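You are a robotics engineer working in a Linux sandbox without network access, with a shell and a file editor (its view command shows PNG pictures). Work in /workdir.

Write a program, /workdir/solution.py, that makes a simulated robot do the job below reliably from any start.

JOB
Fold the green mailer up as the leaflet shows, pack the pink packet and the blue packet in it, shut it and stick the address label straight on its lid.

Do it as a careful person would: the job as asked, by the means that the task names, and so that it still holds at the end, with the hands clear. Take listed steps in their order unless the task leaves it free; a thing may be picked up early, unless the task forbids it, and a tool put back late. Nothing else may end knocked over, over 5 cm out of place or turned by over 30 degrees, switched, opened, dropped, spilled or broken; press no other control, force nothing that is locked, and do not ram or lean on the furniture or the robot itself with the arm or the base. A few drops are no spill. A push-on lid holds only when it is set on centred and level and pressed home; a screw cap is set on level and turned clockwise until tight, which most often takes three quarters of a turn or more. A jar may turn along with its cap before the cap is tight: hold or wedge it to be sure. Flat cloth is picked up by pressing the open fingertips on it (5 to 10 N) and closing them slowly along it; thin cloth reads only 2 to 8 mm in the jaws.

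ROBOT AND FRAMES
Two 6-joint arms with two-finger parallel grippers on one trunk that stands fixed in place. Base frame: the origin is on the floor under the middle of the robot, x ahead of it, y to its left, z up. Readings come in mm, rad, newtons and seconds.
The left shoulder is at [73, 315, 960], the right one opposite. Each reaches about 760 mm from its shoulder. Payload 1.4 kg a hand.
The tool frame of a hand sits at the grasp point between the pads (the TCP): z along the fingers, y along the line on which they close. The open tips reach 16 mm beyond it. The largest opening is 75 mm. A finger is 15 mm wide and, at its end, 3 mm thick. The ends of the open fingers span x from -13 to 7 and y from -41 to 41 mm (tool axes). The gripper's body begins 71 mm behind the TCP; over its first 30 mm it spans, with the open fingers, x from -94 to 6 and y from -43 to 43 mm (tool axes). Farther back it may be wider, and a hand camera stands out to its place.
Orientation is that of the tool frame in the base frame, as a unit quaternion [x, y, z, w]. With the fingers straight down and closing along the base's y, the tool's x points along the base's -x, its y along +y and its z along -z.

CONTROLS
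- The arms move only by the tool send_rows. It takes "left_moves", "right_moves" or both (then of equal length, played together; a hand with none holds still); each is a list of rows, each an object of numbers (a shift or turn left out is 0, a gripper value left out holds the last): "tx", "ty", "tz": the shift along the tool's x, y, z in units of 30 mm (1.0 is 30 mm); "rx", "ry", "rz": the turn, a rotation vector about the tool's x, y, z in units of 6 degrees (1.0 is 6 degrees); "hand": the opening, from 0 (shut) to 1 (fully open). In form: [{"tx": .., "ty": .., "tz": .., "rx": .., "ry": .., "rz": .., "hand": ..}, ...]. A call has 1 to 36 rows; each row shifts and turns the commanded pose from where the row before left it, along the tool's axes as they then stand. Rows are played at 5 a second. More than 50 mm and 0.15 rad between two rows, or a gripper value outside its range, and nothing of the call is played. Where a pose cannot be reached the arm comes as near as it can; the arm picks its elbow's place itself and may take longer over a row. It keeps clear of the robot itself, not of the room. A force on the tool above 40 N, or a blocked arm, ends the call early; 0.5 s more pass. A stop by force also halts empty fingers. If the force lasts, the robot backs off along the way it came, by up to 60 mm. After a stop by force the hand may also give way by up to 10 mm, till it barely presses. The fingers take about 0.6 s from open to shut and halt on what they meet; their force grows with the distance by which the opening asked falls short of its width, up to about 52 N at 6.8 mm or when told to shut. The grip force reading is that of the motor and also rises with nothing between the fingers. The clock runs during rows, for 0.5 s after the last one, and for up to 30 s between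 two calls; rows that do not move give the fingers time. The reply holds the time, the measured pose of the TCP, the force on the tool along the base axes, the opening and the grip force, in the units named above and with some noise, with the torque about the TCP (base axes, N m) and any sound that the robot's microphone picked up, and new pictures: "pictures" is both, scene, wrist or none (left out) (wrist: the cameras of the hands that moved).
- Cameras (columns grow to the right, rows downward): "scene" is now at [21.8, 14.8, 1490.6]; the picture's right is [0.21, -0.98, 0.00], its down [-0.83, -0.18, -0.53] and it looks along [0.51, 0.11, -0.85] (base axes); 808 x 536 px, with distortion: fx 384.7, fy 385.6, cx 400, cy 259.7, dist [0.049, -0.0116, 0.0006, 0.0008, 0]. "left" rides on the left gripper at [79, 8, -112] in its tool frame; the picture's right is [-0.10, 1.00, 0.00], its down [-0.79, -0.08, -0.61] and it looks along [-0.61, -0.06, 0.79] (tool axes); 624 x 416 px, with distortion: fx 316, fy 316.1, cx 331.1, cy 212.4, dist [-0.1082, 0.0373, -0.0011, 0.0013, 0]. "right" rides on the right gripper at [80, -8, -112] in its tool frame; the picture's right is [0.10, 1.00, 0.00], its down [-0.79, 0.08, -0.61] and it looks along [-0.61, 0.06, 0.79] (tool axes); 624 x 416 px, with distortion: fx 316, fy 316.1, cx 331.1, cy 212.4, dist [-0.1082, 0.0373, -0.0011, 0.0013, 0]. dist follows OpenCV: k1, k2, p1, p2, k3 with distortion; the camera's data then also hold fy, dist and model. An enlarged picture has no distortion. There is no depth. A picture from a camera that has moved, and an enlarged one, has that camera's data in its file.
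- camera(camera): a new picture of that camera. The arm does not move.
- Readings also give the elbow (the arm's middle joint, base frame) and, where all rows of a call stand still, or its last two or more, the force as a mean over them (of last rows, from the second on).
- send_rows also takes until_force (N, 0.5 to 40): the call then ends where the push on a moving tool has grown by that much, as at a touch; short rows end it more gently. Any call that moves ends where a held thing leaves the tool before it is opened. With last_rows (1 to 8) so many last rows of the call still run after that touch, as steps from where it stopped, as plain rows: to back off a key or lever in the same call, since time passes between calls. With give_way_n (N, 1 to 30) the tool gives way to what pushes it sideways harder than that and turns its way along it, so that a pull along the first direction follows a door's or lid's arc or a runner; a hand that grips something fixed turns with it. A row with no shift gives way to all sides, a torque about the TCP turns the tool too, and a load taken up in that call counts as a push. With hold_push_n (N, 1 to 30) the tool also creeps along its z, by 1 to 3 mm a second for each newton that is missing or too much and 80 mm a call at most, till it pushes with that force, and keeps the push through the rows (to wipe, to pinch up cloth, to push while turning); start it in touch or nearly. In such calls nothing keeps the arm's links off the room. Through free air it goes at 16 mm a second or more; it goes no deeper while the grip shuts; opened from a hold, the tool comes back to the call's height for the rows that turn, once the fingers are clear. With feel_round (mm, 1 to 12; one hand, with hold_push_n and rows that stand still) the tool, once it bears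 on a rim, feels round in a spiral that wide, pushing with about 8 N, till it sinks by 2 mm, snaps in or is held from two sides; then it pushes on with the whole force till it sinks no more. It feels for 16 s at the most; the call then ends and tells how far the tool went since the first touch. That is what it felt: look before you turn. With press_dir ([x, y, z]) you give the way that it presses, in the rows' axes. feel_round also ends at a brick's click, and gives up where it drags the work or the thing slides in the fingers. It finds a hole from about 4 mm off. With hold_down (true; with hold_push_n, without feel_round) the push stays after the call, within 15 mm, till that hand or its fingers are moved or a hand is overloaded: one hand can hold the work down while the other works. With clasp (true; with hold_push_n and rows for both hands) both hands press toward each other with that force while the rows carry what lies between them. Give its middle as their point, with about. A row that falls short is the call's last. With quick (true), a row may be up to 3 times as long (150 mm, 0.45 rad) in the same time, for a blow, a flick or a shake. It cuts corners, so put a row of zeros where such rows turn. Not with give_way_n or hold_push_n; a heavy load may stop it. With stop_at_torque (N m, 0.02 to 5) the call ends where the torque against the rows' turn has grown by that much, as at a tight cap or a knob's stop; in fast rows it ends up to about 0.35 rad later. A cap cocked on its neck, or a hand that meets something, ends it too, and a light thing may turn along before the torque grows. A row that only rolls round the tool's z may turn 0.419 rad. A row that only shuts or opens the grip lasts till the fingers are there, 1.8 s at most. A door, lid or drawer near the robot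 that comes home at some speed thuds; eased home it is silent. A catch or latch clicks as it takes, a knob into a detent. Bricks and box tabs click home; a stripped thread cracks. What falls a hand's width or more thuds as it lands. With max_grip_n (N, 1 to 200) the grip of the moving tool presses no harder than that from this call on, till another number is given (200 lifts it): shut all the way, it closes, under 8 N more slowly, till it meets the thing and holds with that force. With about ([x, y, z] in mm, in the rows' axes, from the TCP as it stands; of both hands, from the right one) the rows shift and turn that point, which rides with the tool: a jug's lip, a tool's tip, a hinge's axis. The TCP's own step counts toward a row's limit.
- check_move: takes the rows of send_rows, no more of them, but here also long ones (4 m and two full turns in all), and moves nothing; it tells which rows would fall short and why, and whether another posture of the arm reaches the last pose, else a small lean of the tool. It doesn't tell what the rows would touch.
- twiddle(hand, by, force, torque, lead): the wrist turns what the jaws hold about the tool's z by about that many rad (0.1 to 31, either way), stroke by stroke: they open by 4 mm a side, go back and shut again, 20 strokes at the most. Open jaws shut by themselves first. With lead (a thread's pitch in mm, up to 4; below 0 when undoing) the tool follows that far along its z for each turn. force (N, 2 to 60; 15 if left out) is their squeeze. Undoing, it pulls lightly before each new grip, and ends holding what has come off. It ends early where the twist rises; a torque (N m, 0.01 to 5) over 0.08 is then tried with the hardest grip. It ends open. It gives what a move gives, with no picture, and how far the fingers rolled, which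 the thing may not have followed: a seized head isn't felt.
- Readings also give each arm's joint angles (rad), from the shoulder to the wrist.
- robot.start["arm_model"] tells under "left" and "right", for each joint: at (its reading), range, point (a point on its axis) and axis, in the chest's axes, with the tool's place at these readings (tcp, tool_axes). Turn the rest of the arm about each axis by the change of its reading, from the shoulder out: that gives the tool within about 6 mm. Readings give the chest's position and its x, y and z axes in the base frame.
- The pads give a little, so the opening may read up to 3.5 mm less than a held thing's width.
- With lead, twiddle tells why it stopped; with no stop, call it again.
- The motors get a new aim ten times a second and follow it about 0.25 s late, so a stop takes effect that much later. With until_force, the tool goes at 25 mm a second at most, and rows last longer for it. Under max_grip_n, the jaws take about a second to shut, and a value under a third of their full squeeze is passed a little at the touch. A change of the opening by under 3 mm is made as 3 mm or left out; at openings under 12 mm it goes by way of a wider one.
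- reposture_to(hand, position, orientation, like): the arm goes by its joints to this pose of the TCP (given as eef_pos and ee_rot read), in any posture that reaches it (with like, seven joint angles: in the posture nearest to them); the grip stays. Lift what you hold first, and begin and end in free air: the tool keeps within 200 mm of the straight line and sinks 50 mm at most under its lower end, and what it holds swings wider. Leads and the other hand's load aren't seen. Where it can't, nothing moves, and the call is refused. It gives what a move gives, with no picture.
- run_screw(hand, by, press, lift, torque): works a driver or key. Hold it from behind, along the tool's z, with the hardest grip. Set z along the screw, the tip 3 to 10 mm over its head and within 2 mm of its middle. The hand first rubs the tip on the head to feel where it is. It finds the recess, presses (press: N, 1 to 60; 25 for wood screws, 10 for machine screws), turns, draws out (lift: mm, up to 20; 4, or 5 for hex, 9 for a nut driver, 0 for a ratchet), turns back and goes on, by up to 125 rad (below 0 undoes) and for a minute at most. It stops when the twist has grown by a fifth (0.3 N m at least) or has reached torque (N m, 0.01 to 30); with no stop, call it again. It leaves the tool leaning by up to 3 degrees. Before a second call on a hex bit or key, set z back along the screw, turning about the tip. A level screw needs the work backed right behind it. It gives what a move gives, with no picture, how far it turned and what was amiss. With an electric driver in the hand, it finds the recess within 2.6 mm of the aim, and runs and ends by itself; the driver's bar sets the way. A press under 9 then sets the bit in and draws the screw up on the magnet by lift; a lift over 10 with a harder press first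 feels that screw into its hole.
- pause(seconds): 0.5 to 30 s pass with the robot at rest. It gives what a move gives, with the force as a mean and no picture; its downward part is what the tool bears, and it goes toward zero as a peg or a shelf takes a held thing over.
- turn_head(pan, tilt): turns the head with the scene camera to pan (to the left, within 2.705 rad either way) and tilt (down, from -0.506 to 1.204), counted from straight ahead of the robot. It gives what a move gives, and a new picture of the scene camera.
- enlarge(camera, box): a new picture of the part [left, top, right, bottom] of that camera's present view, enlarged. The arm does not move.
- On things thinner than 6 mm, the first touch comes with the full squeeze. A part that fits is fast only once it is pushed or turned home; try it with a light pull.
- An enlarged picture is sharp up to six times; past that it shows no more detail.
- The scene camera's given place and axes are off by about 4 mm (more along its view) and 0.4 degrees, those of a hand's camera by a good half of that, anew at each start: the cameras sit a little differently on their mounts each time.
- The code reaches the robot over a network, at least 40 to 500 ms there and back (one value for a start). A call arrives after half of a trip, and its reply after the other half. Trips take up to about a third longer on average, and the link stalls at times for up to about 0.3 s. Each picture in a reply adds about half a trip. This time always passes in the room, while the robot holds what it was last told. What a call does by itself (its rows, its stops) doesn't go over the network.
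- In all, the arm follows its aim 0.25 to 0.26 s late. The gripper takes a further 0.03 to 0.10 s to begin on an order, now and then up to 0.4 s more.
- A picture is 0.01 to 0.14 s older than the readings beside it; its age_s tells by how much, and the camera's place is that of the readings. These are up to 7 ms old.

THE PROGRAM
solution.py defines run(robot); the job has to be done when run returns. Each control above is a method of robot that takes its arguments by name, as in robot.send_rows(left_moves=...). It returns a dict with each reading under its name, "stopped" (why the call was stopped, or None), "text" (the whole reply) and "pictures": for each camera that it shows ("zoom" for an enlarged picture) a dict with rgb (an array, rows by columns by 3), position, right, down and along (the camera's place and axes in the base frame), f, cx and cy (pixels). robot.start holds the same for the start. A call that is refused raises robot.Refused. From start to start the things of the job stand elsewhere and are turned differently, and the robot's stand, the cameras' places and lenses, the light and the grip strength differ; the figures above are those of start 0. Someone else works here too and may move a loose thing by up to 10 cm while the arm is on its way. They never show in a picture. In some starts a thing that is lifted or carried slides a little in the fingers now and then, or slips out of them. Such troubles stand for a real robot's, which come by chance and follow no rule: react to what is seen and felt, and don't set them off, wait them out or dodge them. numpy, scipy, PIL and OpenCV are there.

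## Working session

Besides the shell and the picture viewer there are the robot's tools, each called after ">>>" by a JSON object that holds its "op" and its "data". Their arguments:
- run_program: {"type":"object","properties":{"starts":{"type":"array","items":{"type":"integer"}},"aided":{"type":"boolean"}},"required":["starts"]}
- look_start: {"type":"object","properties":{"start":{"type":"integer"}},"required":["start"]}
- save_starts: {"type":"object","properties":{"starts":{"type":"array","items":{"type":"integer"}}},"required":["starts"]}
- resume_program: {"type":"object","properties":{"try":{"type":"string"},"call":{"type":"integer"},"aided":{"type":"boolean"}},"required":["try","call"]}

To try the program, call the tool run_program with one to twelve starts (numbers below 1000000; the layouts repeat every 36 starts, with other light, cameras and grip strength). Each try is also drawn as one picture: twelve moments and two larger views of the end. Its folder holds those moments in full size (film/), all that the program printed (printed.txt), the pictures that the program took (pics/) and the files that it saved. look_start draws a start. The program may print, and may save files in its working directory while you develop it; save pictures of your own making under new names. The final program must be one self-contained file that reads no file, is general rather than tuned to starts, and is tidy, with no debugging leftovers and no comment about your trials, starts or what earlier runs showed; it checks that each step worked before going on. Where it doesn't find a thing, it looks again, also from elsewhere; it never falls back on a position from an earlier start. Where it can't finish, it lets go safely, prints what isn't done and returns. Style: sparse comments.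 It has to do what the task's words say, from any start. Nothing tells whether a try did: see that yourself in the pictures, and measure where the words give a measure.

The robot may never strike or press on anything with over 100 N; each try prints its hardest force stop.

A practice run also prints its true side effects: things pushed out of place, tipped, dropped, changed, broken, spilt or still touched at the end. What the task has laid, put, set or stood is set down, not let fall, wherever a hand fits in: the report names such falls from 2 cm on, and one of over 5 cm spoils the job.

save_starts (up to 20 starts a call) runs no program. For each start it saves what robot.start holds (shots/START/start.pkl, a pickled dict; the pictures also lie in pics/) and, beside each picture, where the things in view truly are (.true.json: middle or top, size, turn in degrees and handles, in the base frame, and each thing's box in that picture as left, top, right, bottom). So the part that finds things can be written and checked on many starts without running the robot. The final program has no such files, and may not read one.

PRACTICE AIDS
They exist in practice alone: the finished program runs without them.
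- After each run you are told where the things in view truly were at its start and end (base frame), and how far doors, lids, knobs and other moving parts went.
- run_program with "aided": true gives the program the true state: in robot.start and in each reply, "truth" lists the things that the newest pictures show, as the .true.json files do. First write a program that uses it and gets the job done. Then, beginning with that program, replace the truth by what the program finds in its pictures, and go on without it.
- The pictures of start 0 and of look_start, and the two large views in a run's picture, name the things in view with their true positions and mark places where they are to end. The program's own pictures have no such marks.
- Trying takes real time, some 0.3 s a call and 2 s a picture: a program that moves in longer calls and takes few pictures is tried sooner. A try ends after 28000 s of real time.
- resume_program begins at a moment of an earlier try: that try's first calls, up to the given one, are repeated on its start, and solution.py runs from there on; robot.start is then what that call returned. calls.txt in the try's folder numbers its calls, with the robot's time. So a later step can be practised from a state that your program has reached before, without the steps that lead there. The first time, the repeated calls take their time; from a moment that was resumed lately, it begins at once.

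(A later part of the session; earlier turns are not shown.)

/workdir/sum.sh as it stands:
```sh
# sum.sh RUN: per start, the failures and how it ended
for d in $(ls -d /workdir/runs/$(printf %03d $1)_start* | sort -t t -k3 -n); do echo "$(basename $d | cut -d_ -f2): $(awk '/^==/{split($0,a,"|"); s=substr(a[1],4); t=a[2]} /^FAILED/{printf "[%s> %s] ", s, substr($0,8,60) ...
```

>>> {"op": "run_program", "data": {"starts": [362,363,364,367,382,385,387,388,393,394,395,396], "aided": true}}

```text
start 362: the program ran to its end; ended at 1579 s after 752 calls; force stops 0; side effects: none; picture: runs/103_start362/film.png
truly, at the start (base frame, mm): green mailer middle [411.0, -113.0, 741.0], turned -120.0 degrees; pink packet middle [587.0, 105.0, 749.0], turned 84.0 degrees; green mailer inside top [415.0, -115.0, 743.0], turned -120.0 degrees; blue packet middle [511.0, 258.0, 749.0], turned 47.0 degrees; address label middle [604.0, -450.0, 815.0], turned -104.0 degrees; green mailer right outer wall middle [351.0, -217.0, 741.0], turned to -0.0 degrees (shut 90.0, open 0.0); green mailer right wall top middle [333.0, -247.0, 741.0], turned to 0.0 degrees (shut 90.0, open 0.0); green mailer right front ear middle [278.0, -164.0, 741.0], turned to -0.0 degrees (shut 90.0, open 0.0); green mailer right inner wall middle [316.0, -276.0, 741.0], turned to 0.0 degrees (shut 90.0, open 0.0); green mailer left front ear middle [391.0, 28.0, 741.0], turned to -0.0 degrees (shut 90.0, open 0.0); green mailer right back ear middle [432.0, -254.0, 741.0], turned to 0.0 degrees (shut 90.0, open 0.0); green mailer front wall middle [334.0, -67.0, 741.0], turned to 0.0 degrees (shut 90.0, open 0.0); green mailer back wall middle [490.0, -159.0, 741.0], turned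 to -0.0 degrees (shut 90.0, open 0.0); green mailer left outer wall middle [472.0, -9.0, 741.0], turned to -0.0 degrees (shut 90.0, open 0.0); green mailer left wall top middle [490.0, 21.0, 741.0], turned to 0.0 degrees (shut 90.0, open 0.0); green mailer left inner wall middle [507.0, 50.0, 741.0], turned to 0.0 degrees (shut 90.0, open 0.0)
truly, at the end (base frame, mm): green mailer middle [433.0, -20.0, 741.0], turned -76.0 degrees; blue packet middle [423.0, 5.0, 752.0], turned 11.0 degrees; address label middle [438.0, -34.0, 804.0], turned -76.0 degrees; green mailer left wall top middle [413.0, 63.0, 804.0], turned to 91.0 degrees (shut 90.0, open 0.0); green mailer left front ear middle [380.0, 55.0, 772.0], turned to 89.5 degrees (shut 90.0, open 0.0); green mailer left outer wall middle [412.0, 66.0, 773.0], turned to 89.6 degrees (shut 90.0, open 0.0); green mailer left inner wall middle [414.0, 59.0, 773.0], turned to 88.4 degrees (shut 90.0, open 0.0); green mailer left lid wing middle [416.0, 52.0, 779.0], turned to 98.5 degrees (shut 90.0, open 0.0); green mailer right wall top middle [453.0, -102.0, 804.0], turned to 90.7 degrees (shut 90.0, open 0.0); teal swab middle [496.0, -660.0, 755.0], turned -4.0 degrees; green mailer lid middle [433.0, -20.0, 802.0], turned to 91.2 degrees (shut 90.0, open 0.0)
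truly, parts that move: green mailer right outer wall turns from 90 (shut) to 0 (open) degrees: -0 at the start, -0 to 90.4 on the way, 89.6 at the end; green mailer right wall top turns from 90 (shut) to 0 (open) degrees: 0 at the start, 0 to 98 on the way, 90.7 at the end; green mailer right front ear turns from 90 (shut) to 0 (open) degrees: -0 at the start, -60.5 to 143.1 on the way, 89.5 at the end; green mailer right inner wall turns from 90 (shut) to 0 (open) degrees: 0 at the start, 0 to 114.8 on the way, 88.7 at the end; green mailer left front ear turns from 90 (shut) to 0 (open) degrees: -0 at the start, -60.5 to 143.9 on the way, 89.5 at the end; green mailer right back ear turns from 90 (shut) to 0 (open) degrees: 0 at the start, -43.9 to 135 on the way, 89.5 at the end; green mailer front wall turns from 90 (shut) to 0 (open) degrees: 0 at the start, 0 to 155.5 on the way, 89.3 at the end; green mailer back wall turns from 90 (shut) to 0 (open) degrees: -0 at the start, -0 to 162 on the way, 91.1 at the end

start 363: the program ran to its end; ended at 1509 s after 752 calls; force stops 0; side effects: none; picture: runs/103_start363/film.png
truly, at the start (base frame, mm): green mailer middle [419.0, -120.0, 742.0], turned -89.0 degrees; pink packet middle [240.0, 92.0, 749.0], turned 17.0 degrees; green mailer inside top [423.0, -120.0, 743.0], turned -89.0 degrees; blue packet middle [358.0, 181.0, 749.0], turned -41.0 degrees; address label middle [419.0, -448.0, 815.0], turned -70.0 degrees; green mailer right front ear middle [331.0, -232.0, 742.0], turned to -0.0 degrees (shut 90.0, open 0.0); green mailer left front ear middle [328.0, -10.0, 742.0], turned to -0.0 degrees (shut 90.0, open 0.0); green mailer left inner wall middle [416.0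, 69.0, 742.0], turned to -0.0 degrees (shut 90.0, open 0.0); green mailer left wall top middle [417.0, 35.0, 742.0], turned to -0.0 degrees (shut 90.0, open 0.0); green mailer right outer wall middle [420.0, -240.0, 742.0], turned to -0.0 degrees (shut 90.0, open 0.0); green mailer right wall top middle [420.0, -275.0, 742.0], turned to -0.0 degrees (shut 90.0, open 0.0); green mailer left outer wall middle [417.0, 0.0, 742.0], turned to -0.0 degrees (shut 90.0, open 0.0); green mailer front wall middle [328.0, -121.0, 742.0], turned to -0.0 degrees (shut 90.0, open 0.0); green mailer right inner wall middle [421.0, -309.0, 742.0], turned to -0.0 degrees (shut 90.0, open 0.0); green mailer right back ear middle [509.0, -230.0, 742.0], turned to -0.0 degrees (shut 90.0, open 0.0); green mailer left back ear middle [507.0, -8.0, 742.0], turned to -0.0 degrees (shut 90.0, open 0.0)
truly, at the end (base frame, mm): green mailer middle [363.0, -117.0, 741.0], turned -83.0 degrees; blue packet middle [357.0, -90.0, 752.0], turned 5.0 degrees; address label middle [364.0, -131.0, 804.0], turned -83.0 degrees; label feeder middle [454.0, -435.0, 777.0], turned -70.0 degrees; green mailer right wall top middle [373.0, -202.0, 804.0], turned to 90.6 degrees (shut 90.0, open 0.0); green mailer right outer wall middle [374.0, -205.0, 773.0], turned to 89.6 degrees (shut 90.0, open 0.0); green mailer right lid wing middle [373.0, -192.0, 779.0], turned to 94.0 degrees (shut 90.0, open 0.0); green mailer right inner wall middle [373.0, -198.0, 773.0], turned to 88.7 degrees (shut 90.0, open 0.0); teal swab middle [448.0, -577.0, 755.0], turned 3.0 degrees; teal swab middle [449.0, -602.0, 755.0], turned 3.0 degrees; oil stained swab middle [450.0, -627.0, 755.0], turned 3.0 degrees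; green mailer lid middle [364.0, -117.0, 802.0], turned to 91.3 degrees (shut 90.0, open 0.0); green mailer front wall middle [304.0, -124.0, 773.0], turned to 89.3 degrees (shut 90.0, open 0.0); green mailer tuck flap middle [307.0, -124.0, 772.0], turned to 88.3 degrees (shut 90.0, open 0.0); mailer leaflet middle [621.0, 285.0, 873.0], turned -92.0 degrees; teal swab middle [452.0, -652.0, 755.0], turned 3.0 degrees
truly, parts that move: green mailer right front ear turns from 90 (shut) to 0 (open) degrees: -0 at the start, -71.9 to 142.6 on the way, 89.5 at the end; green mailer left front ear turns from 90 (shut) to 0 (open) degrees: -0 at the start, -71.9 to 141.9 on the way, 89.5 at the end; green mailer left inner wall turns from 90 (shut) to 0 (open) degrees: -0 at the start, -0 to 107.7 on the way, 88.3 at the end; green mailer left wall top turns from 90 (shut) to 0 (open) degrees: -0 at the start, -0 to 98.1 on the way, 91 at the end; green mailer right outer wall turns from 90 (shut) to 0 (open) degrees: -0 at the start, -0 to 90.4 on the way, 89.6 at the end; green mailer right wall top turns from 90 (shut) to 0 (open) degrees: -0 at the start, -0 to 98.3 on the way, 90.6 at the end; green mailer left outer wall turns from 90 (shut) to 0 (open) degrees: -0 at the start, -0 to 90.4 on the way, 89.6 at the end; green mailer front wall turns from 90 (shut) to 0 (open) degrees: -0 at the start, -0 to 159.1 on the way, 89.3 at the end

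start 364: the program ran to its end; ended at 1791 s after 895 calls; force stops 0; side effects: none; picture: runs/103_start364/film.png
truly, at the start (base frame, mm): green mailer middle [508.0, -123.0, 742.0], turned 8.0 degrees; pink packet middle [577.0, 227.0, 749.0], turned -63.0 degrees; green mailer inside top [507.0, -119.0, 743.0], turned 8.0 degrees; blue packet middle [428.0, 245.0, 749.0], turned -33.0 degrees; address label middle [441.0, -462.0, 815.0], turned -72.0 degrees; green mailer left inner wall middle [320.0, -149.0, 742.0], turned to -0.0 degrees (shut 90.0, open 0.0); green mailer left front ear middle [410.0, -227.0, 742.0], turned to -0.0 degrees (shut 90.0, open 0.0); green mailer left wall top middle [354.0, -145.0, 742.0], turned to -0.0 degrees (shut 90.0, open 0.0); green mailer left outer wall middle [389.0, -140.0, 742.0], turned to -0.0 degrees (shut 90.0, open 0.0); green mailer left lid wing middle [383.0, 41.0, 742.0], turned to -0.0 degrees (shut 90.0, open 0.0); green mailer tuck flap middle [471.0, 139.0, 741.0], turned to 0.0 degrees (shut 90.0, open 0.0); green mailer left back ear middle [385.0, -50.0, 742.0], turned to -0.0 degrees (shut 90.0, open 0.0); green mailer lid middle [483.0, 55.0, 742.0], turned to -0.0 degrees (shut 90.0, open 0.0); green mailer front wall middle [520.0, -213.0, 742.0], turned to -0.0 degrees (shut 90.0, open 0.0); label feeder middle [476.0, -450.0, 777.0], turned -72.0 degrees; green mailer back wall middle [495.0, -33.0, 742.0], turned to -0.0 degrees (shut 90.0, open 0.0)
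truly, at the end (base frame, mm): green mailer middle [407.0, -36.0, 741.0], turned -81.0 degrees; blue packet middle [404.0, -10.0, 752.0], turned 8.0 degrees; address label middle [408.0, -50.0, 804.0], turned -81.0 degrees; label feeder middle [476.0, -450.0, 777.0], turned -72.0 degrees; teal swab middle [442.0, -638.0, 755.0], turned -6.0 degrees; green mailer left wall top middle [394.0, 49.0, 804.0], turned to 91.3 degrees (shut 90.0, open 0.0); green mailer right wall top middle [419.0, -120.0, 804.0], turned to 90.7 degrees (shut 90.0, open 0.0); teal swab middle [439.0, -662.0, 755.0], turned -6.0 degrees; green mailer left front ear middle [361.0, 44.0, 772.0], turned to 89.5 degrees (shut 90.0, open 0.0); green mailer left outer wall middle [393.0, 52.0, 773.0], turned to 89.6 degrees (shut 90.0, open 0.0); green mailer right outer wall middle [420.0, -123.0, 773.0], turned to 89.6 degrees (shut 90.0, open 0.0); green mailer left inner wall middle [394.0, 45.0, 773.0], turned to 88.1 degrees (shut 90.0, open 0.0); oil stained swab middle [436.0, -687.0, 755.0], turned -6.0 degrees; green mailer left lid wing middle [396.0, 37.0, 779.0], turned to 98.1 degrees (shut 90.0, open 0.0); green mailer right inner wall middle [419.0, -116.0, 773.0], turned to 88.7 degrees (shut 90.0, open 0.0); green mailer right lid wing middle [419.0, -110.0, 779.0], turned to 94.1 degrees (shut 90.0, open 0.0)
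truly, parts that move: green mailer left inner wall turns from 90 (shut) to 0 (open) degrees: -0 at the start, -0 to 109.7 on the way, 88.1 at the end; green mailer left front ear turns from 90 (shut) to 0 (open) degrees: -0 at the start, -69.3 to 142.6 on the way, 89.5 at the end; green mailer left wall top turns from 90 (shut) to 0 (open) degrees: -0 at the start, -0.1 to 97.5 on the way, 91.3 at the end; green mailer left outer wall turns from 90 (shut) to 0 (open) degrees: -0 at the start, -0 to 90.4 on the way, 89.6 at the end; green mailer left lid wing turns from 90 (shut) to 0 (open) degrees: -0 at the start, -1.3 to 137.7 on the way, 98.1 at the end; green mailer tuck flap turns from 90 (shut) to 0 (open) degrees: 0 at the start, 0 to 115.6 on the way, 88.3 at the end; green mailer left back ear turns from 90 (shut) to 0 (open) degrees: -0 at the start, -73 to 145.2 on the way, 89.5 at the end; green mailer lid turns from 90 (shut) to 0 (open) degrees: -0 at the start, -53.2 to 91.3 on the way, 91.3 at the end

start 367: the program ran to its end; ended at 1735 s after 807 calls; force stops 0; side effects: none; picture: runs/103_start367/film.png
truly, at the start (base frame, mm): green mailer middle [484.0, -113.0, 742.0], turned -120.0 degrees; pink packet middle [351.0, 186.0, 749.0], turned 98.0 degrees; green mailer inside top [488.0, -115.0, 743.0], turned -120.0 degrees; blue packet middle [498.0, 286.0, 749.0], turned -90.0 degrees; address label middle [427.0, -411.0, 815.0], turned -98.0 degrees; green mailer right front ear middle [351.0, -164.0, 742.0], turned to -0.0 degrees (shut 90.0, open 0.0); green mailer front wall middle [406.0, -68.0, 742.0], turned to -0.0 degrees (shut 90.0, open 0.0); green mailer right outer wall middle [424.0,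 -217.0, 742.0], turned to -0.0 degrees (shut 90.0, open 0.0); green mailer right wall top middle [406.0, -247.0, 742.0], turned to -0.0 degrees (shut 90.0, open 0.0); green mailer right inner wall middle [389.0, -276.0, 742.0], turned to -0.0 degrees (shut 90.0, open 0.0); green mailer right back ear middle [506.0, -254.0, 742.0], turned to -0.0 degrees (shut 90.0, open 0.0); green mailer left front ear middle [463.0, 28.0, 742.0], turned to -0.0 degrees (shut 90.0, open 0.0); green mailer back wall middle [563.0, -159.0, 742.0], turned to -0.0 degrees (shut 90.0, open 0.0); green mailer left outer wall middle [545.0, -9.0, 742.0], turned to -0.0 degrees (shut 90.0, open 0.0); label feeder middle [464.0, -416.0, 777.0], turned -98.0 degrees; green mailer left wall top middle [562.0, 21.0, 742.0], turned to -0.0 degrees (shut 90.0, open 0.0)
truly, at the end (base frame, mm): green mailer middle [379.0, -194.0, 741.0], turned -82.0 degrees; blue packet middle [380.0, -165.0, 752.0], turned 5.0 degrees; address label middle [381.0, -210.0, 804.0], turned -83.0 degrees; green mailer right wall top middle [390.0, -279.0, 804.0], turned to 90.7 degrees (shut 90.0, open 0.0); green mailer right outer wall middle [391.0, -282.0, 773.0], turned to 89.6 degrees (shut 90.0, open 0.0); green mailer right lid wing middle [390.0, -268.0, 779.0], turned to 95.2 degrees (shut 90.0, open 0.0); label feeder middle [464.0, -416.0, 777.0], turned -98.0 degrees; green mailer right inner wall middle [390.0, -275.0, 773.0], turned to 88.6 degrees (shut 90.0, open 0.0); green mailer lid middle [380.0, -194.0, 802.0], turned to 91.4 degrees (shut 90.0, open 0.0); green mailer front wall middle [320.0, -202.0, 773.0], turned to 89.4 degrees (shut 90.0, open 0.0); green mailer tuck flap middle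 [323.0, -202.0, 772.0], turned to 88.2 degrees (shut 90.0, open 0.0); green mailer back wall middle [437.0, -187.0, 773.0], turned to 90.9 degrees (shut 90.0, open 0.0); green mailer left wall top middle [368.0, -110.0, 805.0], turned to 89.4 degrees (shut 90.0, open 0.0); green mailer left lid wing middle [370.0, -121.0, 779.0], turned to 98.3 degrees (shut 90.0, open 0.0); green mailer left front ear middle [335.0, -114.0, 772.0], turned to 89.5 degrees (shut 90.0, open 0.0); green mailer left inner wall middle [369.0, -114.0, 774.0], turned to 90.0 degrees (shut 90.0, open 0.0)
truly, parts that move: green mailer right front ear turns from 90 (shut) to 0 (open) degrees: -0 at the start, -68.5 to 144.8 on the way, 89.5 at the end; green mailer front wall turns from 90 (shut) to 0 (open) degrees: -0 at the start, -0 to 158 on the way, 89.4 at the end; green mailer right outer wall turns from 90 (shut) to 0 (open) degrees: -0 at the start, -0 to 90.4 on the way, 89.6 at the end; green mailer right wall top turns from 90 (shut) to 0 (open) degrees: -0 at the start, -0 to 91 on the way, 90.7 at the end; green mailer right inner wall turns from 90 (shut) to 0 (open) degrees: -0 at the start, -0 to 105.4 on the way, 88.6 at the end; green mailer right back ear turns from 90 (shut) to 0 (open) degrees: -0 at the start, -47.3 to 144.7 on the way, 89.5 at the end; green mailer left front ear turns from 90 (shut) to 0 (open) degrees: -0 at the start, -68.5 to 146.7 on the way, 89.5 at the end; green mailer back wall turns from 90 (shut) to 0 (open) degrees: -0 at the start, -0 to 153 on the way, 90.9 at the end

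start 382: the program ran to its end; ended at 1588 s after 774 calls; force stops 1, the hardest at 43 N; side effects: none; picture: runs/103_start382/film.png
truly, at the start (base frame, mm): green mailer middle [258.0, -178.0, 741.0], turned -97.0 degrees; pink packet middle [263.0, 212.0, 749.0], turned -2.0 degrees; green mailer inside top [262.0, -179.0, 743.0], turned -97.0 degrees; blue packet middle [482.0, 59.0, 749.0], turned 129.0 degrees; address label middle [331.0, -516.0, 815.0], turned -100.0 degrees; green mailer left inner wall middle [282.0, 10.0, 741.0], turned to 0.0 degrees (shut 90.0, open 0.0); green mailer left wall top middle [277.0, -24.0, 741.0], turned to 0.0 degrees (shut 90.0, open 0.0); green mailer left outer wall middle [273.0, -59.0, 741.0], turned to -0.0 degrees (shut 90.0, open 0.0); green mailer right back ear middle [332.0, -300.0, 741.0], turned to 0.0 degrees (shut 90.0, open 0.0); green mailer right wall top middle [238.0, -332.0, 741.0], turned to 0.0 degrees (shut 90.0, open 0.0); green mailer right inner wall middle [234.0, -366.0, 741.0], turned to 0.0 degrees (shut 90.0, open 0.0); green mailer right outer wall middle [242.0, -297.0, 741.0], turned to -0.0 degrees (shut 90.0, open 0.0); green mailer left front ear middle [183.0, -56.0, 741.0], turned to -0.0 degrees (shut 90.0, open 0.0); green mailer left back ear middle [360.0, -79.0, 741.0], turned to 0.0 degrees (shut 90.0, open 0.0); green mailer right lid wing middle [424.0, -300.0, 741.0], turned to 0.0 degrees (shut 90.0, open 0.0); label feeder middle [368.0, -523.0, 777.0], turned -100.0 degrees
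truly, at the end (base frame, mm): green mailer middle [405.0, -54.0, 741.0], turned -105.0 degrees; pink packet middle [263.0, 212.0, 749.0], turned -2.0 degrees; green mailer inside top [408.0, -55.0, 743.0], turned -105.0 degrees; blue packet middle [487.0, 212.0, 749.0], turned 174.0 degrees; address label middle [331.0, -516.0, 815.0], turned -100.0 degrees; label feeder middle [368.0, -523.0, 777.0], turned -100.0 degrees; green mailer right lid wing middle [468.0, -174.0, 852.0], turned to 0.1 degrees (shut 90.0, open 0.0); green mailer left inner wall middle [431.0, 49.0, 817.0], turned to 76.2 degrees (shut 90.0, open 0.0); green mailer left wall top middle [437.0, 71.0, 794.0], turned to 12.9 degrees (shut 90.0, open 0.0); green mailer right wall top middle [383.0, -137.0, 804.0], turned to 90.5 degrees (shut 90.0, open 0.0); green mailer left front ear middle [395.0, 37.0, 771.0], turned to 87.6 degrees (shut 90.0, open 0.0); green mailer right outer wall middle [382.0, -140.0, 773.0], turned to 89.6 degrees (shut 90.0, open 0.0); green mailer right inner wall middle [384.0, -133.0, 773.0], turned to 88.8 degrees (shut 90.0, open 0.0); green mailer left outer wall middle [432.0, 50.0, 766.0], turned to 51.4 degrees (shut 90.0, open 0.0); green mailer right back ear middle [415.0, -145.0, 771.0], turned to 89.5 degrees (shut 90.0, open 0.0); green mailer left lid wing middle [519.0, 20.0, 852.0], turned to -1.2 degrees (shut 90.0, open 0.0)
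truly, parts that move: green mailer left inner wall turns from 90 (shut) to 0 (open) degrees: 0 at the start, 0 to 129.4 on the way, 76.2 at the end; green mailer left wall top turns from 90 (shut) to 0 (open) degrees: 0 at the start, -10.3 to 90.6 on the way, 12.9 at the end; green mailer left outer wall turns from 90 (shut) to 0 (open) degrees: -0 at the start, -0 to 90.4 on the way, 51.4 at the end; green mailer right back ear turns from 90 (shut) to 0 (open) degrees: 0 at the start, -41.3 to 137.2 on the way, 89.5 at the end; green mailer right wall top turns from 90 (shut) to 0 (open) degrees: 0 at the start, 0 to 90.7 on the way, 90.5 at the end; green mailer right inner wall turns from 90 (shut) to 0 (open) degrees: 0 at the start, 0 to 107.9 on the way, 88.8 at the end; green mailer right outer wall turns from 90 (shut) to 0 (open) degrees: -0 at the start, -0.1 to 90.4 on the way, 89.6 at the end; green mailer left front ear turns from 90 (shut) to 0 (open) degrees: -0 at the start, -67.7 to 143.4 on the way, 87.6 at the end

start 385: the program ran to its end; ended at 1668 s after 795 calls; force stops 0; side effects: none; picture: runs/103_start385/film.png
truly, at the start (base frame, mm): green mailer middle [390.0, -9.0, 742.0], turned -90.0 degrees; pink packet middle [367.0, 291.0, 749.0], turned -114.0 degrees; green mailer inside top [394.0, -9.0, 743.0], turned -90.0 degrees; blue packet middle [596.0, 221.0, 749.0], turned 99.0 degrees; address label middle [543.0, -362.0, 815.0], turned -86.0 degrees; green mailer right front ear middle [301.0, -120.0, 742.0], turned to -0.0 degrees (shut 90.0, open 0.0); green mailer left front ear middle [301.0, 102.0, 742.0], turned to 0.0 degrees (shut 90.0, open 0.0); green mailer right outer wall middle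 [390.0, -129.0, 742.0], turned to 0.0 degrees (shut 90.0, open 0.0); green mailer right wall top middle [390.0, -163.0, 742.0], turned to -0.0 degrees (shut 90.0, open 0.0); green mailer left wall top middle [390.0, 146.0, 742.0], turned to -0.0 degrees (shut 90.0, open 0.0); green mailer left outer wall middle [390.0, 111.0, 742.0], turned to 0.0 degrees (shut 90.0, open 0.0); green mailer right inner wall middle [390.0, -198.0, 742.0], turned to -0.0 degrees (shut 90.0, open 0.0); green mailer left inner wall middle [390.0, 181.0, 742.0], turned to -0.0 degrees (shut 90.0, open 0.0); green mailer front wall middle [300.0, -9.0, 742.0], turned to -0.0 degrees (shut 90.0, open 0.0); green mailer right back ear middle [479.0, -120.0, 742.0], turned to -0.0 degrees (shut 90.0, open 0.0); green mailer left back ear middle [479.0, 103.0, 742.0], turned to -0.0 degrees (shut 90.0, open 0.0)
truly, at the end (base frame, mm): green mailer middle [402.0, -58.0, 741.0], turned -80.0 degrees; blue packet middle [389.0, -34.0, 752.0], turned -169.0 degrees; address label middle [404.0, -75.0, 804.0], turned -80.0 degrees; green mailer right wall top middle [416.0, -142.0, 805.0], turned to 88.0 degrees (shut 90.0, open 0.0); label feeder middle [580.0, -359.0, 777.0], turned -86.0 degrees; green mailer right outer wall middle [417.0, -145.0, 773.0], turned to 89.6 degrees (shut 90.0, open 0.0); teal swab middle [543.0, -539.0, 755.0], turned 1.0 degrees; green mailer right inner wall middle [415.0, -138.0, 774.0], turned to 91.3 degrees (shut 90.0, open 0.0); green mailer right lid wing middle [415.0, -132.0, 779.0], turned to 94.9 degrees (shut 90.0, open 0.0); teal swab middle [544.0, -564.0, 755.0], turned 1.0 degrees; oil stained swab middle [544.0, -589.0, 755.0], turned 1.0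 degrees; teal swab middle [544.0, -614.0, 755.0], turned 1.0 degrees; swab rest middle [544.0, -614.0, 747.0], turned -89.0 degrees
truly, parts that move: green mailer right front ear turns from 90 (shut) to 0 (open) degrees: -0 at the start, -70.6 to 145.2 on the way, 89.5 at the end; green mailer left front ear turns from 90 (shut) to 0 (open) degrees: 0 at the start, -70.6 to 144 on the way, 89.5 at the end; green mailer right outer wall turns from 90 (shut) to 0 (open) degrees: 0 at the start, -0.2 to 90.4 on the way, 89.6 at the end; green mailer right wall top turns from 90 (shut) to 0 (open) degrees: -0 at the start, -0.1 to 98.2 on the way, 88 at the end; green mailer left wall top turns from 90 (shut) to 0 (open) degrees: -0 at the start, -0.1 to 98.3 on the way, 90.9 at the end; green mailer left outer wall turns from 90 (shut) to 0 (open) degrees: 0 at the start, 0 to 90.4 on the way, 89.6 at the end; green mailer right inner wall turns from 90 (shut) to 0 (open) degrees: -0 at the start, -0 to 109 on the way, 91.3 at the end; green mailer left inner wall turns from 90 (shut) to 0 (open) degrees: -0 at the start, -0 to 111.5 on the way, 88.5 at the end

start 387: the program ran to its end; ended at 2068 s after 921 calls; force stops 0; side effects: none; picture: runs/103_start387/film.png
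truly, at the start (base frame, mm): green mailer middle [535.0, -111.0, 742.0], turned 85.0 degrees; pink packet middle [475.0, 291.0, 749.0], turned 174.0 degrees; green mailer inside top [531.0, -111.0, 743.0], turned 85.0 degrees; blue packet middle [516.0, 187.0, 749.0], turned -34.0 degrees; address label middle [389.0, -369.0, 815.0], turned -124.0 degrees; green mailer left lid wing middle [346.0, -194.0, 742.0], turned to -0.0 degrees (shut 90.0, open 0.0); green mailer left back ear middle [436.0, -213.0, 742.0], turned to -0.0 degrees (shut 90.0, open 0.0); green mailer right lid wing middle [365.0, 6.0, 742.0], turned to -0.0 degrees (shut 90.0, open 0.0); green mailer lid middle [356.0, -94.0, 742.0], turned to -0.0 degrees (shut 90.0, open 0.0); green mailer back wall middle [445.0, -102.0, 742.0], turned to -0.0 degrees (shut 90.0, open 0.0); green mailer tuck flap middle [271.0, -86.0, 741.0], turned to 0.0 degrees (shut 90.0, open 0.0); green mailer right back ear middle [456.0, 8.0, 742.0], turned to -0.0 degrees (shut 90.0, open 0.0); label feeder middle [419.0, -390.0, 777.0], turned -124.0 degrees; green mailer left outer wall middle [524.0, -230.0, 742.0], turned to -0.0 degrees (shut 90.0, open 0.0); green mailer left wall top middle [520.0, -265.0, 742.0], turned to -0.0 degrees (shut 90.0, open 0.0); green mailer left inner wall middle [517.0, -299.0, 742.0], turned to -0.0 degrees (shut 90.0, open 0.0)
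truly, at the end (base frame, mm): green mailer middle [372.0, -130.0, 741.0], turned -82.0 degrees; blue packet middle [367.0, -104.0, 752.0], turned 5.0 degrees; address label middle [378.0, -152.0, 804.0], turned -82.0 degrees; label feeder middle [420.0, -390.0, 777.0], turned -124.0 degrees; green mailer right wall top middle [383.0, -215.0, 804.0], turned to 92.2 degrees (shut 90.0, open 0.0); teal swab middle [421.0, -560.0, 755.0], turned -5.0 degrees; green mailer right outer wall middle [384.0, -218.0, 773.0], turned to 89.6 degrees (shut 90.0, open 0.0); green mailer right lid wing middle [383.0, -205.0, 779.0], turned to 95.1 degrees (shut 90.0, open 0.0); green mailer right inner wall middle [383.0, -211.0, 773.0], turned to 87.2 degrees (shut 90.0, open 0.0); teal swab middle [419.0, -585.0, 755.0], turned -5.0 degrees; oil stained swab middle [417.0, -610.0, 755.0], turned -5.0 degrees; teal swab middle [415.0, -635.0, 755.0], turned -5.0 degrees; green mailer lid middle [373.0, -130.0, 802.0], turned to 91.3 degrees (shut 90.0, open 0.0); swab rest middle [415.0, -635.0, 747.0], turned -95.0 degrees; green mailer front wall middle [313.0, -138.0, 773.0], turned to 89.4 degrees (shut 90.0, open 0.0); green mailer tuck flap middle [316.0, -138.0, 772.0], turned to 88.2 degrees (shut 90.0, open 0.0)
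truly, parts that move: green mailer left lid wing turns from 90 (shut) to 0 (open) degrees: -0 at the start, -0.9 to 138.6 on the way, 98.3 at the end; green mailer left back ear turns from 90 (shut) to 0 (open) degrees: -0 at the start, -75.8 to 145.7 on the way, 89.5 at the end; green mailer right lid wing turns from 90 (shut) to 0 (open) degrees: -0 at the start, -0 to 172 on the way, 95.1 at the end; green mailer lid turns from 90 (shut) to 0 (open) degrees: -0 at the start, -51.3 to 91.4 on the way, 91.3 at the end; green mailer back wall turns from 90 (shut) to 0 (open) degrees: -0 at the start, -0 to 161.6 on the way, 91 at the end; green mailer tuck flap turns from 90 (shut) to 0 (open) degrees: 0 at the start, 0 to 115.6 on the way, 88.2 at the end; green mailer right back ear turns from 90 (shut) to 0 (open) degrees: -0 at the start, -43.5 to 143.5 on the way, 89.5 at the end; green mailer left outer wall turns from 90 (shut) to 0 (open) degrees: -0 at the start, -0 to 90.4 on the way, 89.6 at the end

start 388: the program ran to its end; ended at 1333 s after 758 calls; force stops 1, the hardest at 40 N; side effects: none; picture: runs/103_start388/film.png
truly, at the start (base frame, mm): green mailer middle [376.0, 46.0, 741.0], turned -101.0 degrees; pink packet middle [546.0, 224.0, 749.0], turned 124.0 degrees; green mailer inside top [380.0, 45.0, 743.0], turned -101.0 degrees; blue packet middle [393.0, 351.0, 749.0], turned -81.0 degrees; address label middle [507.0, -321.0, 815.0], turned -119.0 degrees; green mailer right front ear middle [268.0, -47.0, 741.0], turned to -0.0 degrees (shut 90.0, open 0.0); green mailer left front ear middle [309.0, 172.0, 741.0], turned to -0.0 degrees (shut 90.0, open 0.0); green mailer right outer wall middle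 [354.0, -72.0, 741.0], turned to -0.0 degrees (shut 90.0, open 0.0); green mailer left wall top middle [405.0, 198.0, 741.0], turned to 0.0 degrees (shut 90.0, open 0.0); green mailer right wall top middle [347.0, -106.0, 741.0], turned to 0.0 degrees (shut 90.0, open 0.0); green mailer left inner wall middle [411.0, 232.0, 741.0], turned to 0.0 degrees (shut 90.0, open 0.0); green mailer left outer wall middle [398.0, 164.0, 741.0], turned to -0.0 degrees (shut 90.0, open 0.0); green mailer right inner wall middle [341.0, -140.0, 741.0], turned to 0.0 degrees (shut 90.0, open 0.0); green mailer front wall middle [287.0, 63.0, 741.0], turned to 0.0 degrees (shut 90.0, open 0.0); green mailer right back ear middle [443.0, -80.0, 741.0], turned to 0.0 degrees (shut 90.0, open 0.0); green mailer left back ear middle [484.0, 139.0, 741.0], turned to 0.0 degrees (shut 90.0, open 0.0)
truly, at the end (base frame, mm): green mailer middle [392.0, -73.0, 741.0], turned -112.0 degrees; pink packet middle [570.0, 316.0, 749.0], turned 179.0 degrees; green mailer inside top [396.0, -74.0, 743.0], turned -112.0 degrees; blue packet middle [393.0, 351.0, 749.0], turned -81.0 degrees; address label middle [507.0, -321.0, 815.0], turned -119.0 degrees; green mailer right lid wing middle [434.0, -198.0, 855.0], turned to 0.2 degrees (shut 90.0, open 0.0); green mailer right wall top middle [360.0, -152.0, 804.0], turned to 90.7 degrees (shut 90.0, open 0.0); label feeder middle [540.0, -339.0, 777.0], turned -119.0 degrees; teal swab middle [487.0, -567.0, 755.0], turned -1.0 degrees; green mailer right outer wall middle [359.0, -155.0, 773.0], turned to 89.6 degrees (shut 90.0, open 0.0); green mailer tuck flap middle [509.0, -120.0, 929.0], turned to -0.0 degrees (shut 90.0, open 0.0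); green mailer right back ear middle [390.0, -164.0, 771.0], turned to 89.5 degrees (shut 90.0, open 0.0); green mailer right inner wall middle [362.0, -148.0, 773.0], turned to 88.7 degrees (shut 90.0, open 0.0); teal swab middle [486.0, -592.0, 755.0], turned -1.0 degrees; oil stained swab middle [486.0, -617.0, 755.0], turned -1.0 degrees; green mailer lid middle [471.0, -105.0, 855.0], turned to -30.1 degrees (shut 90.0, open 0.0)
truly, parts that move: green mailer right front ear turns from 90 (shut) to 0 (open) degrees: -0 at the start, -68.7 to 145.4 on the way, 89.5 at the end; green mailer left front ear turns from 90 (shut) to 0 (open) degrees: -0 at the start, -68.7 to 143.3 on the way, 87.8 at the end; green mailer right outer wall turns from 90 (shut) to 0 (open) degrees: -0 at the start, -0 to 90.4 on the way, 89.6 at the end; green mailer left wall top turns from 90 (shut) to 0 (open) degrees: 0 at the start, -0.1 to 98.5 on the way, 20.1 at the end; green mailer right wall top turns from 90 (shut) to 0 (open) degrees: 0 at the start, -0.1 to 98.4 on the way, 90.7 at the end; green mailer left inner wall turns from 90 (shut) to 0 (open) degrees: 0 at the start, 0 to 114.1 on the way, 68 at the end; green mailer left outer wall turns from 90 (shut) to 0 (open) degrees: -0 at the start, -0 to 90.4 on the way, 51.2 at the end; green mailer right inner wall turns from 90 (shut) to 0 (open) degrees: 0 at the start, 0 to 109.7 on the way, 88.7 at the end

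start 393: the program ran to its end; ended at 1707 s after 886 calls; force stops 0; side effects: none; picture: runs/103_start393/film.png
truly, at the start (base frame, mm): green mailer middle [397.0, 99.0, 742.0], turned -124.0 degrees; pink packet middle [346.0, 318.0, 749.0], turned 11.0 degrees; green mailer inside top [400.0, 96.0, 743.0], turned -124.0 degrees; blue packet middle [521.0, 385.0, 749.0], turned -151.0 degrees; address label middle [403.0, -238.0, 815.0], turned -99.0 degrees; green mailer right wall top middle [310.0, -30.0, 742.0], turned to -0.0 degrees (shut 90.0, open 0.0); green mailer right inner wall middle [291.0, -58.0, 742.0], turned to -0.0 degrees (shut 90.0, open 0.0); green mailer right outer wall middle [330.0, -1.0, 742.0], turned to 0.0 degrees (shut 90.0, open 0.0); green mailer right front ear middle [261.0, 56.0, 742.0], turned to -0.0 degrees (shut 90.0, open 0.0); green mailer left front ear middle [386.0, 241.0, 742.0], turned to -0.0 degrees (shut 90.0, open 0.0); green mailer front wall middle [322.0, 149.0, 742.0], turned to -0.0 degrees (shut 90.0, open 0.0); green mailer right back ear middle [409.0, -44.0, 742.0], turned to -0.0 degrees (shut 90.0, open 0.0); green mailer left outer wall middle [464.0, 198.0, 742.0], turned to 0.0 degrees (shut 90.0, open 0.0); green mailer left wall top middle [484.0, 227.0, 742.0], turned to -0.0 degrees (shut 90.0, open 0.0); green mailer left inner wall middle [503.0, 255.0, 742.0], turned to -0.0 degrees (shut 90.0, open 0.0); green mailer back wall middle [472.0, 48.0, 742.0], turned to -0.0 degrees (shut 90.0, open 0.0)
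truly, at the end (base frame, mm): green mailer middle [388.0, 11.0, 741.0], turned -72.0 degrees; blue packet middle [382.0, 36.0, 752.0], turned -163.0 degrees; address label middle [393.0, -4.0, 804.0], turned -72.0 degrees; teal swab middle [469.0, -462.0, 755.0], turned -2.0 degrees; teal swab middle [468.0, -487.0, 755.0], turned -2.0 degrees; oil stained swab middle [467.0, -512.0, 755.0], turned -2.0 degrees; label feeder middle [440.0, -244.0, 777.0], turned -99.0 degrees; teal swab middle [466.0, -537.0, 755.0], turned -2.0 degrees; teal swab middle [465.0, -562.0, 755.0], turned -2.0 degrees; swab rest middle [466.0, -537.0, 747.0], turned -92.0 degrees; teal swab middle [464.0, -587.0, 755.0], turned -2.0 degrees; teal swab middle [463.0, -612.0, 755.0], turned -2.0 degrees; green mailer left wall top middle [361.0, 92.0, 805.0], turned to 90.3 degrees (shut 90.0, open 0.0); green mailer left outer wall middle [360.0, 96.0, 773.0], turned to 89.6 degrees (shut 90.0, open 0.0); green mailer left inner wall middle [363.0, 89.0, 773.0], turned to 89.0 degrees (shut 90.0, open 0.0); green mailer left front ear middle [330.0, 82.0, 772.0], turned to 89.5 degrees (shut 90.0, open 0.0)
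truly, parts that move: green mailer right wall top turns from 90 (shut) to 0 (open) degrees: -0 at the start, -0.1 to 99 on the way, 90.9 at the end; green mailer right inner wall turns from 90 (shut) to 0 (open) degrees: -0 at the start, -0 to 113 on the way, 88.4 at the end; green mailer right outer wall turns from 90 (shut) to 0 (open) degrees: 0 at the start, 0 to 90.4 on the way, 89.6 at the end; green mailer right front ear turns from 90 (shut) to 0 (open) degrees: -0 at the start, -69 to 145.7 on the way, 89.5 at the end; green mailer left front ear turns from 90 (shut) to 0 (open) degrees: -0 at the start, -69 to 140.9 on the way, 89.5 at the end; green mailer front wall turns from 90 (shut) to 0 (open) degrees: -0 at the start, -0 to 158.2 on the way, 89.4 at the end; green mailer right back ear turns from 90 (shut) to 0 (open) degrees: -0 at the start, -52 to 138.7 on the way, 89.5 at the end; green mailer left outer wall turns from 90 (shut) to 0 (open) degrees: 0 at the start, 0 to 90.4 on the way, 89.6 at the end

start 394: the program ran to its end; ended at 963 s after 374 calls; force stops 0; side effects: none; picture: runs/103_start394/film.png
truly, at the start (base frame, mm): green mailer middle [450.0, 72.0, 742.0], turned -129.0 degrees; pink packet middle [327.0, 400.0, 749.0], turned 59.0 degrees; green mailer inside top [453.0, 69.0, 743.0], turned -129.0 degrees; blue packet middle [487.0, 391.0, 749.0], turned 136.0 degrees; address label middle [394.0, -340.0, 815.0], turned -71.0 degrees; green mailer front wall middle [380.0, 129.0, 742.0], turned to -0.0 degrees (shut 90.0, open 0.0); green mailer left front ear middle [452.0, 214.0, 742.0], turned to -0.0 degrees (shut 90.0, open 0.0); green mailer right inner wall middle [330.0,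 -74.0, 742.0], turned to -0.0 degrees (shut 90.0, open 0.0); green mailer right wall top middle [351.0, -48.0, 742.0], turned to -0.0 degrees (shut 90.0, open 0.0); green mailer right front ear middle [310.0, 43.0, 742.0], turned to -0.0 degrees (shut 90.0, open 0.0); green mailer right outer wall middle [374.0, -21.0, 742.0], turned to -0.0 degrees (shut 90.0, open 0.0); green mailer right back ear middle [448.0, -71.0, 742.0], turned to -0.0 degrees (shut 90.0, open 0.0); green mailer left outer wall middle [526.0, 164.0, 742.0], turned to -0.0 degrees (shut 90.0, open 0.0); green mailer left wall top middle [548.0, 191.0, 742.0], turned to -0.0 degrees (shut 90.0, open 0.0); green mailer left inner wall middle [570.0, 218.0, 742.0], turned to -0.0 degrees (shut 90.0, open 0.0); green mailer back wall middle [520.0, 14.0, 742.0], turned to -0.0 degrees (shut 90.0, open 0.0)
truly, at the end (base frame, mm): green mailer middle [377.0, 27.0, 741.0], turned -106.0 degrees; pink packet middle [327.0, 400.0, 749.0], turned 59.0 degrees; green mailer inside top [381.0, 26.0, 743.0], turned -106.0 degrees; blue packet middle [487.0, 391.0, 749.0], turned 136.0 degrees; address label middle [394.0, -340.0, 815.0], turned -71.0 degrees; label feeder middle [429.0, -328.0, 777.0], turned -71.0 degrees; teal swab middle [512.0, -492.0, 755.0], turned 1.0 degrees; teal swab middle [512.0, -517.0, 755.0], turned 1.0 degrees; oil stained swab middle [512.0, -542.0, 755.0], turned 1.0 degrees; teal swab middle [513.0, -567.0, 755.0], turned 1.0 degrees; green mailer left inner wall middle [429.0, 209.0, 742.0], turned to 0.1 degrees (shut 90.0, open 0.0); green mailer right inner wall middle [326.0, -155.0, 743.0], turned to 1.1 degrees (shut 90.0, open 0.0); swab rest middle [513.0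, -567.0, 747.0], turned -89.0 degrees; teal swab middle [513.0, -592.0, 755.0], turned 1.0 degrees; green mailer left front ear middle [365.0, 122.0, 775.0], turned to 84.4 degrees (shut 90.0, open 0.0); green mailer left wall top middle [420.0, 176.0, 742.0], turned to -0.1 degrees (shut 90.0, open 0.0)
truly, parts that move: green mailer front wall turns from 90 (shut) to 0 (open) degrees: -0 at the start, -0 to 159 on the way, 81.1 at the end; green mailer left front ear turns from 90 (shut) to 0 (open) degrees: -0 at the start, -71.6 to 143.6 on the way, 84.4 at the end; green mailer right inner wall turns from 90 (shut) to 0 (open) degrees: -0 at the start, -0 to 1.2 on the way, 1.1 at the end; green mailer right wall top turns from 90 (shut) to 0 (open) degrees: -0 at the start, -0.1 to 1.3 on the way, 1 at the end; green mailer right front ear turns from 90 (shut) to 0 (open) degrees: -0 at the start, -71.6 to -0 on the way, -35.2 at the end; green mailer right outer wall turns from 90 (shut) to 0 (open) degrees: -0 at the start, -0 to 0.9 on the way, 0.1 at the end; green mailer right back ear turns from 90 (shut) to 0 (open) degrees: -0 at the start, -47.5 to 143.8 on the way, 82.5 at the end; green mailer left outer wall turns from 90 (shut) to 0 (open) degrees: -0 at the start, -0 to 4 on the way, 0 at the end

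start 395: the program ran to its end; ended at 1638 s after 818 calls; force stops 0; side effects: none; picture: runs/103_start395/film.png
truly, at the start (base frame, mm): green mailer middle [446.0, -103.0, 742.0], turned -125.0 degrees; pink packet middle [461.0, 283.0, 749.0], turned -135.0 degrees; green mailer inside top [450.0, -105.0, 743.0], turned -125.0 degrees; blue packet middle [608.0, 197.0, 749.0], turned -55.0 degrees; address label middle [456.0, -352.0, 815.0], turned -121.0 degrees; green mailer right wall top middle [358.0, -230.0, 742.0], turned to -0.0 degrees (shut 90.0, open 0.0); green mailer right outer wall middle [378.0, -201.0, 742.0], turned to 0.0 degrees (shut 90.0, open 0.0); green mailer right inner wall middle [338.0, -258.0, 742.0], turned to -0.0 degrees (shut 90.0, open 0.0); green mailer right front ear middle [310.0, -143.0, 742.0], turned to -0.0 degrees (shut 90.0, open 0.0); green mailer right back ear middle [456.0, -245.0, 742.0], turned to -0.0 degrees (shut 90.0, open 0.0); green mailer left front ear middle [437.0, 39.0, 742.0], turned to -0.0 degrees (shut 90.0, open 0.0); green mailer front wall middle [372.0, -51.0, 742.0], turned to -0.0 degrees (shut 90.0, open 0.0); label feeder middle [488.0, -371.0, 777.0], turned -121.0 degrees; green mailer back wall middle [521.0, -155.0, 742.0], turned to -0.0 degrees (shut 90.0, open 0.0); green mailer right lid wing middle [537.0, -288.0, 742.0], turned to -0.0 degrees (shut 90.0, open 0.0); green mailer left outer wall middle [515.0, -5.0, 742.0], turned to 0.0 degrees (shut 90.0, open 0.0)
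truly, at the end (base frame, mm): green mailer middle [441.0, -10.0, 741.0], turned -74.0 degrees; blue packet middle [432.0, 15.0, 752.0], turned 16.0 degrees; address label middle [446.0, -27.0, 804.0], turned -74.0 degrees; label feeder middle [487.0, -371.0, 777.0], turned -121.0 degrees; teal swab middle [493.0, -558.0, 755.0], turned -7.0 degrees; teal swab middle [490.0, -582.0, 755.0], turned -7.0 degrees; oil stained swab middle [487.0, -607.0, 755.0], turned -7.0 degrees; teal swab middle [484.0, -632.0, 755.0], turned -7.0 degrees; swab rest middle [484.0, -632.0, 747.0], turned -97.0 degrees; teal swab middle [481.0, -657.0, 755.0], turned -7.0 degrees; teal swab middle [478.0, -682.0, 755.0], turned -7.0 degrees; green mailer right wall top middle [465.0, -92.0, 805.0], turned to 87.3 degrees (shut 90.0, open 0.0)
truly, parts that move: green mailer right wall top turns from 90 (shut) to 0 (open) degrees: -0 at the start, -0 to 98.3 on the way, 87.3 at the end; green mailer right outer wall turns from 90 (shut) to 0 (open) degrees: 0 at the start, -0.6 to 90.4 on the way, 89.6 at the end; green mailer right inner wall turns from 90 (shut) to 0 (open) degrees: -0 at the start, -0 to 108.9 on the way, 92.1 at the end; green mailer right front ear turns from 90 (shut) to 0 (open) degrees: -0 at the start, -62.7 to 145 on the way, 89.5 at the end; green mailer right back ear turns from 90 (shut) to 0 (open) degrees: -0 at the start, -43.5 to 143 on the way, 89.5 at the end; green mailer left front ear turns from 90 (shut) to 0 (open) degrees: -0 at the start, -62.7 to 144.3 on the way, 89.5 at the end; green mailer front wall turns from 90 (shut) to 0 (open) degrees: -0 at the start, -0 to 156.2 on the way, 89.3 at the end; green mailer back wall turns from 90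 (shut) to 0 (open) degrees: -0 at the start, -0 to 161.8 on the way, 91 at the end

start 396: the program ran to its end; ended at 1424 s after 719 calls; force stops 1, the hardest at 40 N; side effects: none; picture: runs/103_start396/film.png
truly, at the start (base frame, mm): green mailer middle [430.0, 100.0, 742.0], turned -122.0 degrees; pink packet middle [414.0, 411.0, 749.0], turned 113.0 degrees; green mailer inside top [434.0, 97.0, 743.0], turned -122.0 degrees; blue packet middle [561.0, 435.0, 749.0], turned -86.0 degrees; address label middle [653.0, -192.0, 815.0], turned -121.0 degrees; green mailer right front ear middle [296.0, 51.0, 742.0], turned to -0.0 degrees (shut 90.0, open 0.0); green mailer right inner wall middle [331.0, -62.0, 742.0], turned to -0.0 degrees (shut 90.0, open 0.0); green mailer right wall top middle [349.0, -32.0, 742.0], turned to -0.0 degrees (shut 90.0, open 0.0); green mailer right outer wall middle [368.0, -3.0, 742.0], turned to -0.0 degrees (shut 90.0, open 0.0); green mailer left front ear middle [413.0, 241.0, 742.0], turned to -0.0 degrees (shut 90.0, open 0.0); green mailer front wall middle [354.0, 147.0, 742.0], turned to -0.0 degrees (shut 90.0, open 0.0); green mailer right back ear middle [448.0, -42.0, 742.0], turned to -0.0 degrees (shut 90.0, open 0.0); green mailer back wall middle [508.0, 52.0, 742.0], turned to -0.1 degrees (shut 90.0, open 0.0); green mailer left outer wall middle [493.0, 202.0, 742.0], turned to -0.0 degrees (shut 90.0, open 0.0); green mailer left wall top middle [512.0, 231.0, 742.0], turned to -0.0 degrees (shut 90.0, open 0.0); green mailer right lid wing middle [531.0, -80.0, 742.0], turned to -0.0 degrees (shut 90.0, open 0.0)
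truly, at the end (base frame, mm): green mailer middle [421.0, -42.0, 741.0], turned -101.0 degrees; pink packet middle [414.0, 411.0, 749.0], turned 113.0 degrees; green mailer inside top [425.0, -43.0, 743.0], turned -101.0 degrees; blue packet middle [561.0, 435.0, 749.0], turned -86.0 degrees; address label middle [653.0, -192.0, 815.0], turned -121.0 degrees; green mailer right lid wing middle [481.0, -157.0, 858.0], turned to 0.1 degrees (shut 90.0, open 0.0); green mailer right wall top middle [404.0, -126.0, 804.0], turned to 90.6 degrees (shut 90.0, open 0.0); teal swab middle [582.0, -427.0, 755.0], turned 4.0 degrees; teal swab middle [583.0, -452.0, 755.0], turned 4.0 degrees; green mailer right outer wall middle [404.0, -129.0, 773.0], turned to 89.6 degrees (shut 90.0, open 0.0); oil stained swab middle [585.0, -477.0, 755.0], turned 4.0 degrees; green mailer right inner wall middle [405.0, -122.0, 773.0], turned to 88.7 degrees (shut 90.0, open 0.0); teal swab middle [587.0, -502.0, 755.0], turned 4.0 degrees; green mailer right back ear middle [436.0, -132.0, 771.0], turned to 89.5 degrees (shut 90.0, open 0.0); teal swab middle [588.0, -527.0, 755.0], turned 4.0 degrees; swab rest middle [587.0, -502.0, 747.0], turned -86.0 degrees
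truly, parts that move: green mailer right front ear turns from 90 (shut) to 0 (open) degrees: -0 at the start, -71.2 to 144.2 on the way, 89.5 at the end; green mailer right inner wall turns from 90 (shut) to 0 (open) degrees: -0 at the start, -0 to 109.4 on the way, 88.7 at the end; green mailer right wall top turns from 90 (shut) to 0 (open) degrees: -0 at the start, -0.2 to 90.7 on the way, 90.6 at the end; green mailer right outer wall turns from 90 (shut) to 0 (open) degrees: -0 at the start, -0.2 to 90.4 on the way, 89.6 at the end; green mailer left front ear turns from 90 (shut) to 0 (open) degrees: -0 at the start, -71.2 to 142 on the way, 87.5 at the end; green mailer front wall turns from 90 (shut) to 0 (open) degrees: -0 at the start, -0 to 158.8 on the way, 90.8 at the end; green mailer right back ear turns from 90 (shut) to 0 (open) degrees: -0 at the start, -20.8 to 138.4 on the way, 89.5 at the end; green mailer back wall turns from 90 (shut) to 0 (open) degrees: -0.1 at the start, -0.1 to 151.5 on the way, 90.7 at the end
```

```bash
cd /workdir && sh sum.sh 103 2>&1 | cut -c1-220
```

```text
start362: DONE t 1574.0 real 3623 cpu 96 @24 rub the label down  call 742 t 1540.3 real 3561 cpu 95
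start363: DONE t 1504.3 real 3444 cpu 73 @24 rub the label down  call 742 t 1468.5 real 3359 cpu 72
start364: DONE t 1786.3 real 3856 cpu 92 @25 rub the label down  call 885 t 1753.1 real 3802 cpu 91
start367: [7 fold the left front ear > a finger strays on the card ] DONE t 1729.8 real 3843 cpu 83 @26 rub the label down  call 796 t 1686.8 real 3748 cpu 82
start382: [11 lock the right side > BREAK in seating ] [14 lock the left side > BREAK before squeeze ] [15 lock the left side > the card does not follow the hand ] [16 lock the left side > a side wall does not close ] [1
start385: [11 lock the right side > BREAK before squeeze ] [14 lock the left side > BREAK in seating ] DONE t 1663.0 real 3737 cpu 71 @26 rub the label down  call 785 t 1626.5 real 3683 cpu 70
start387: [12 lock the right side > BREAK before squeeze ] [15 lock the left side > BREAK in seating ] DONE t 2062.9 real 4449 cpu 98 @27 rub the label down  call 911 t 2023.4 real 4371 cpu 98
start388: [11 lock the right side > BREAK in seating ] [14 lock the left side > BREAK before squeeze ] [15 lock the left side > the card does not follow the hand ] [16 lock the left side > a side wall does not close ] [1
start393: [8 fold the right back ear > there is no room to fold an ear ] [13 lock the right side > BREAK before squeeze ] [16 lock the left side > BREAK in seating ] [19 pack the blue packet > the blue packet was moved ]
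start394: [7 fold the right back ear > a finger strays on the card ] [9 fold the right front ear > the mailer was moved ] [10 fold the right front ear > the mailer was moved ] [11 fold the right front ear > the mailer wa
start395: [11 lock the right side > BREAK before squeeze ] [14 lock the left side > BREAK in seating ] DONE t 1633.2 real 3694 cpu 102 @26 rub the label down  call 808 t 1598.9 real 3645 cpu 102
start396: [14 lock the right side > BREAK in seating ] [17 lock the left side > BREAK before squeeze ] [18 lock the left side > the card does not follow the hand ] [19 lock the left side > a side wall does not close ] [2
```

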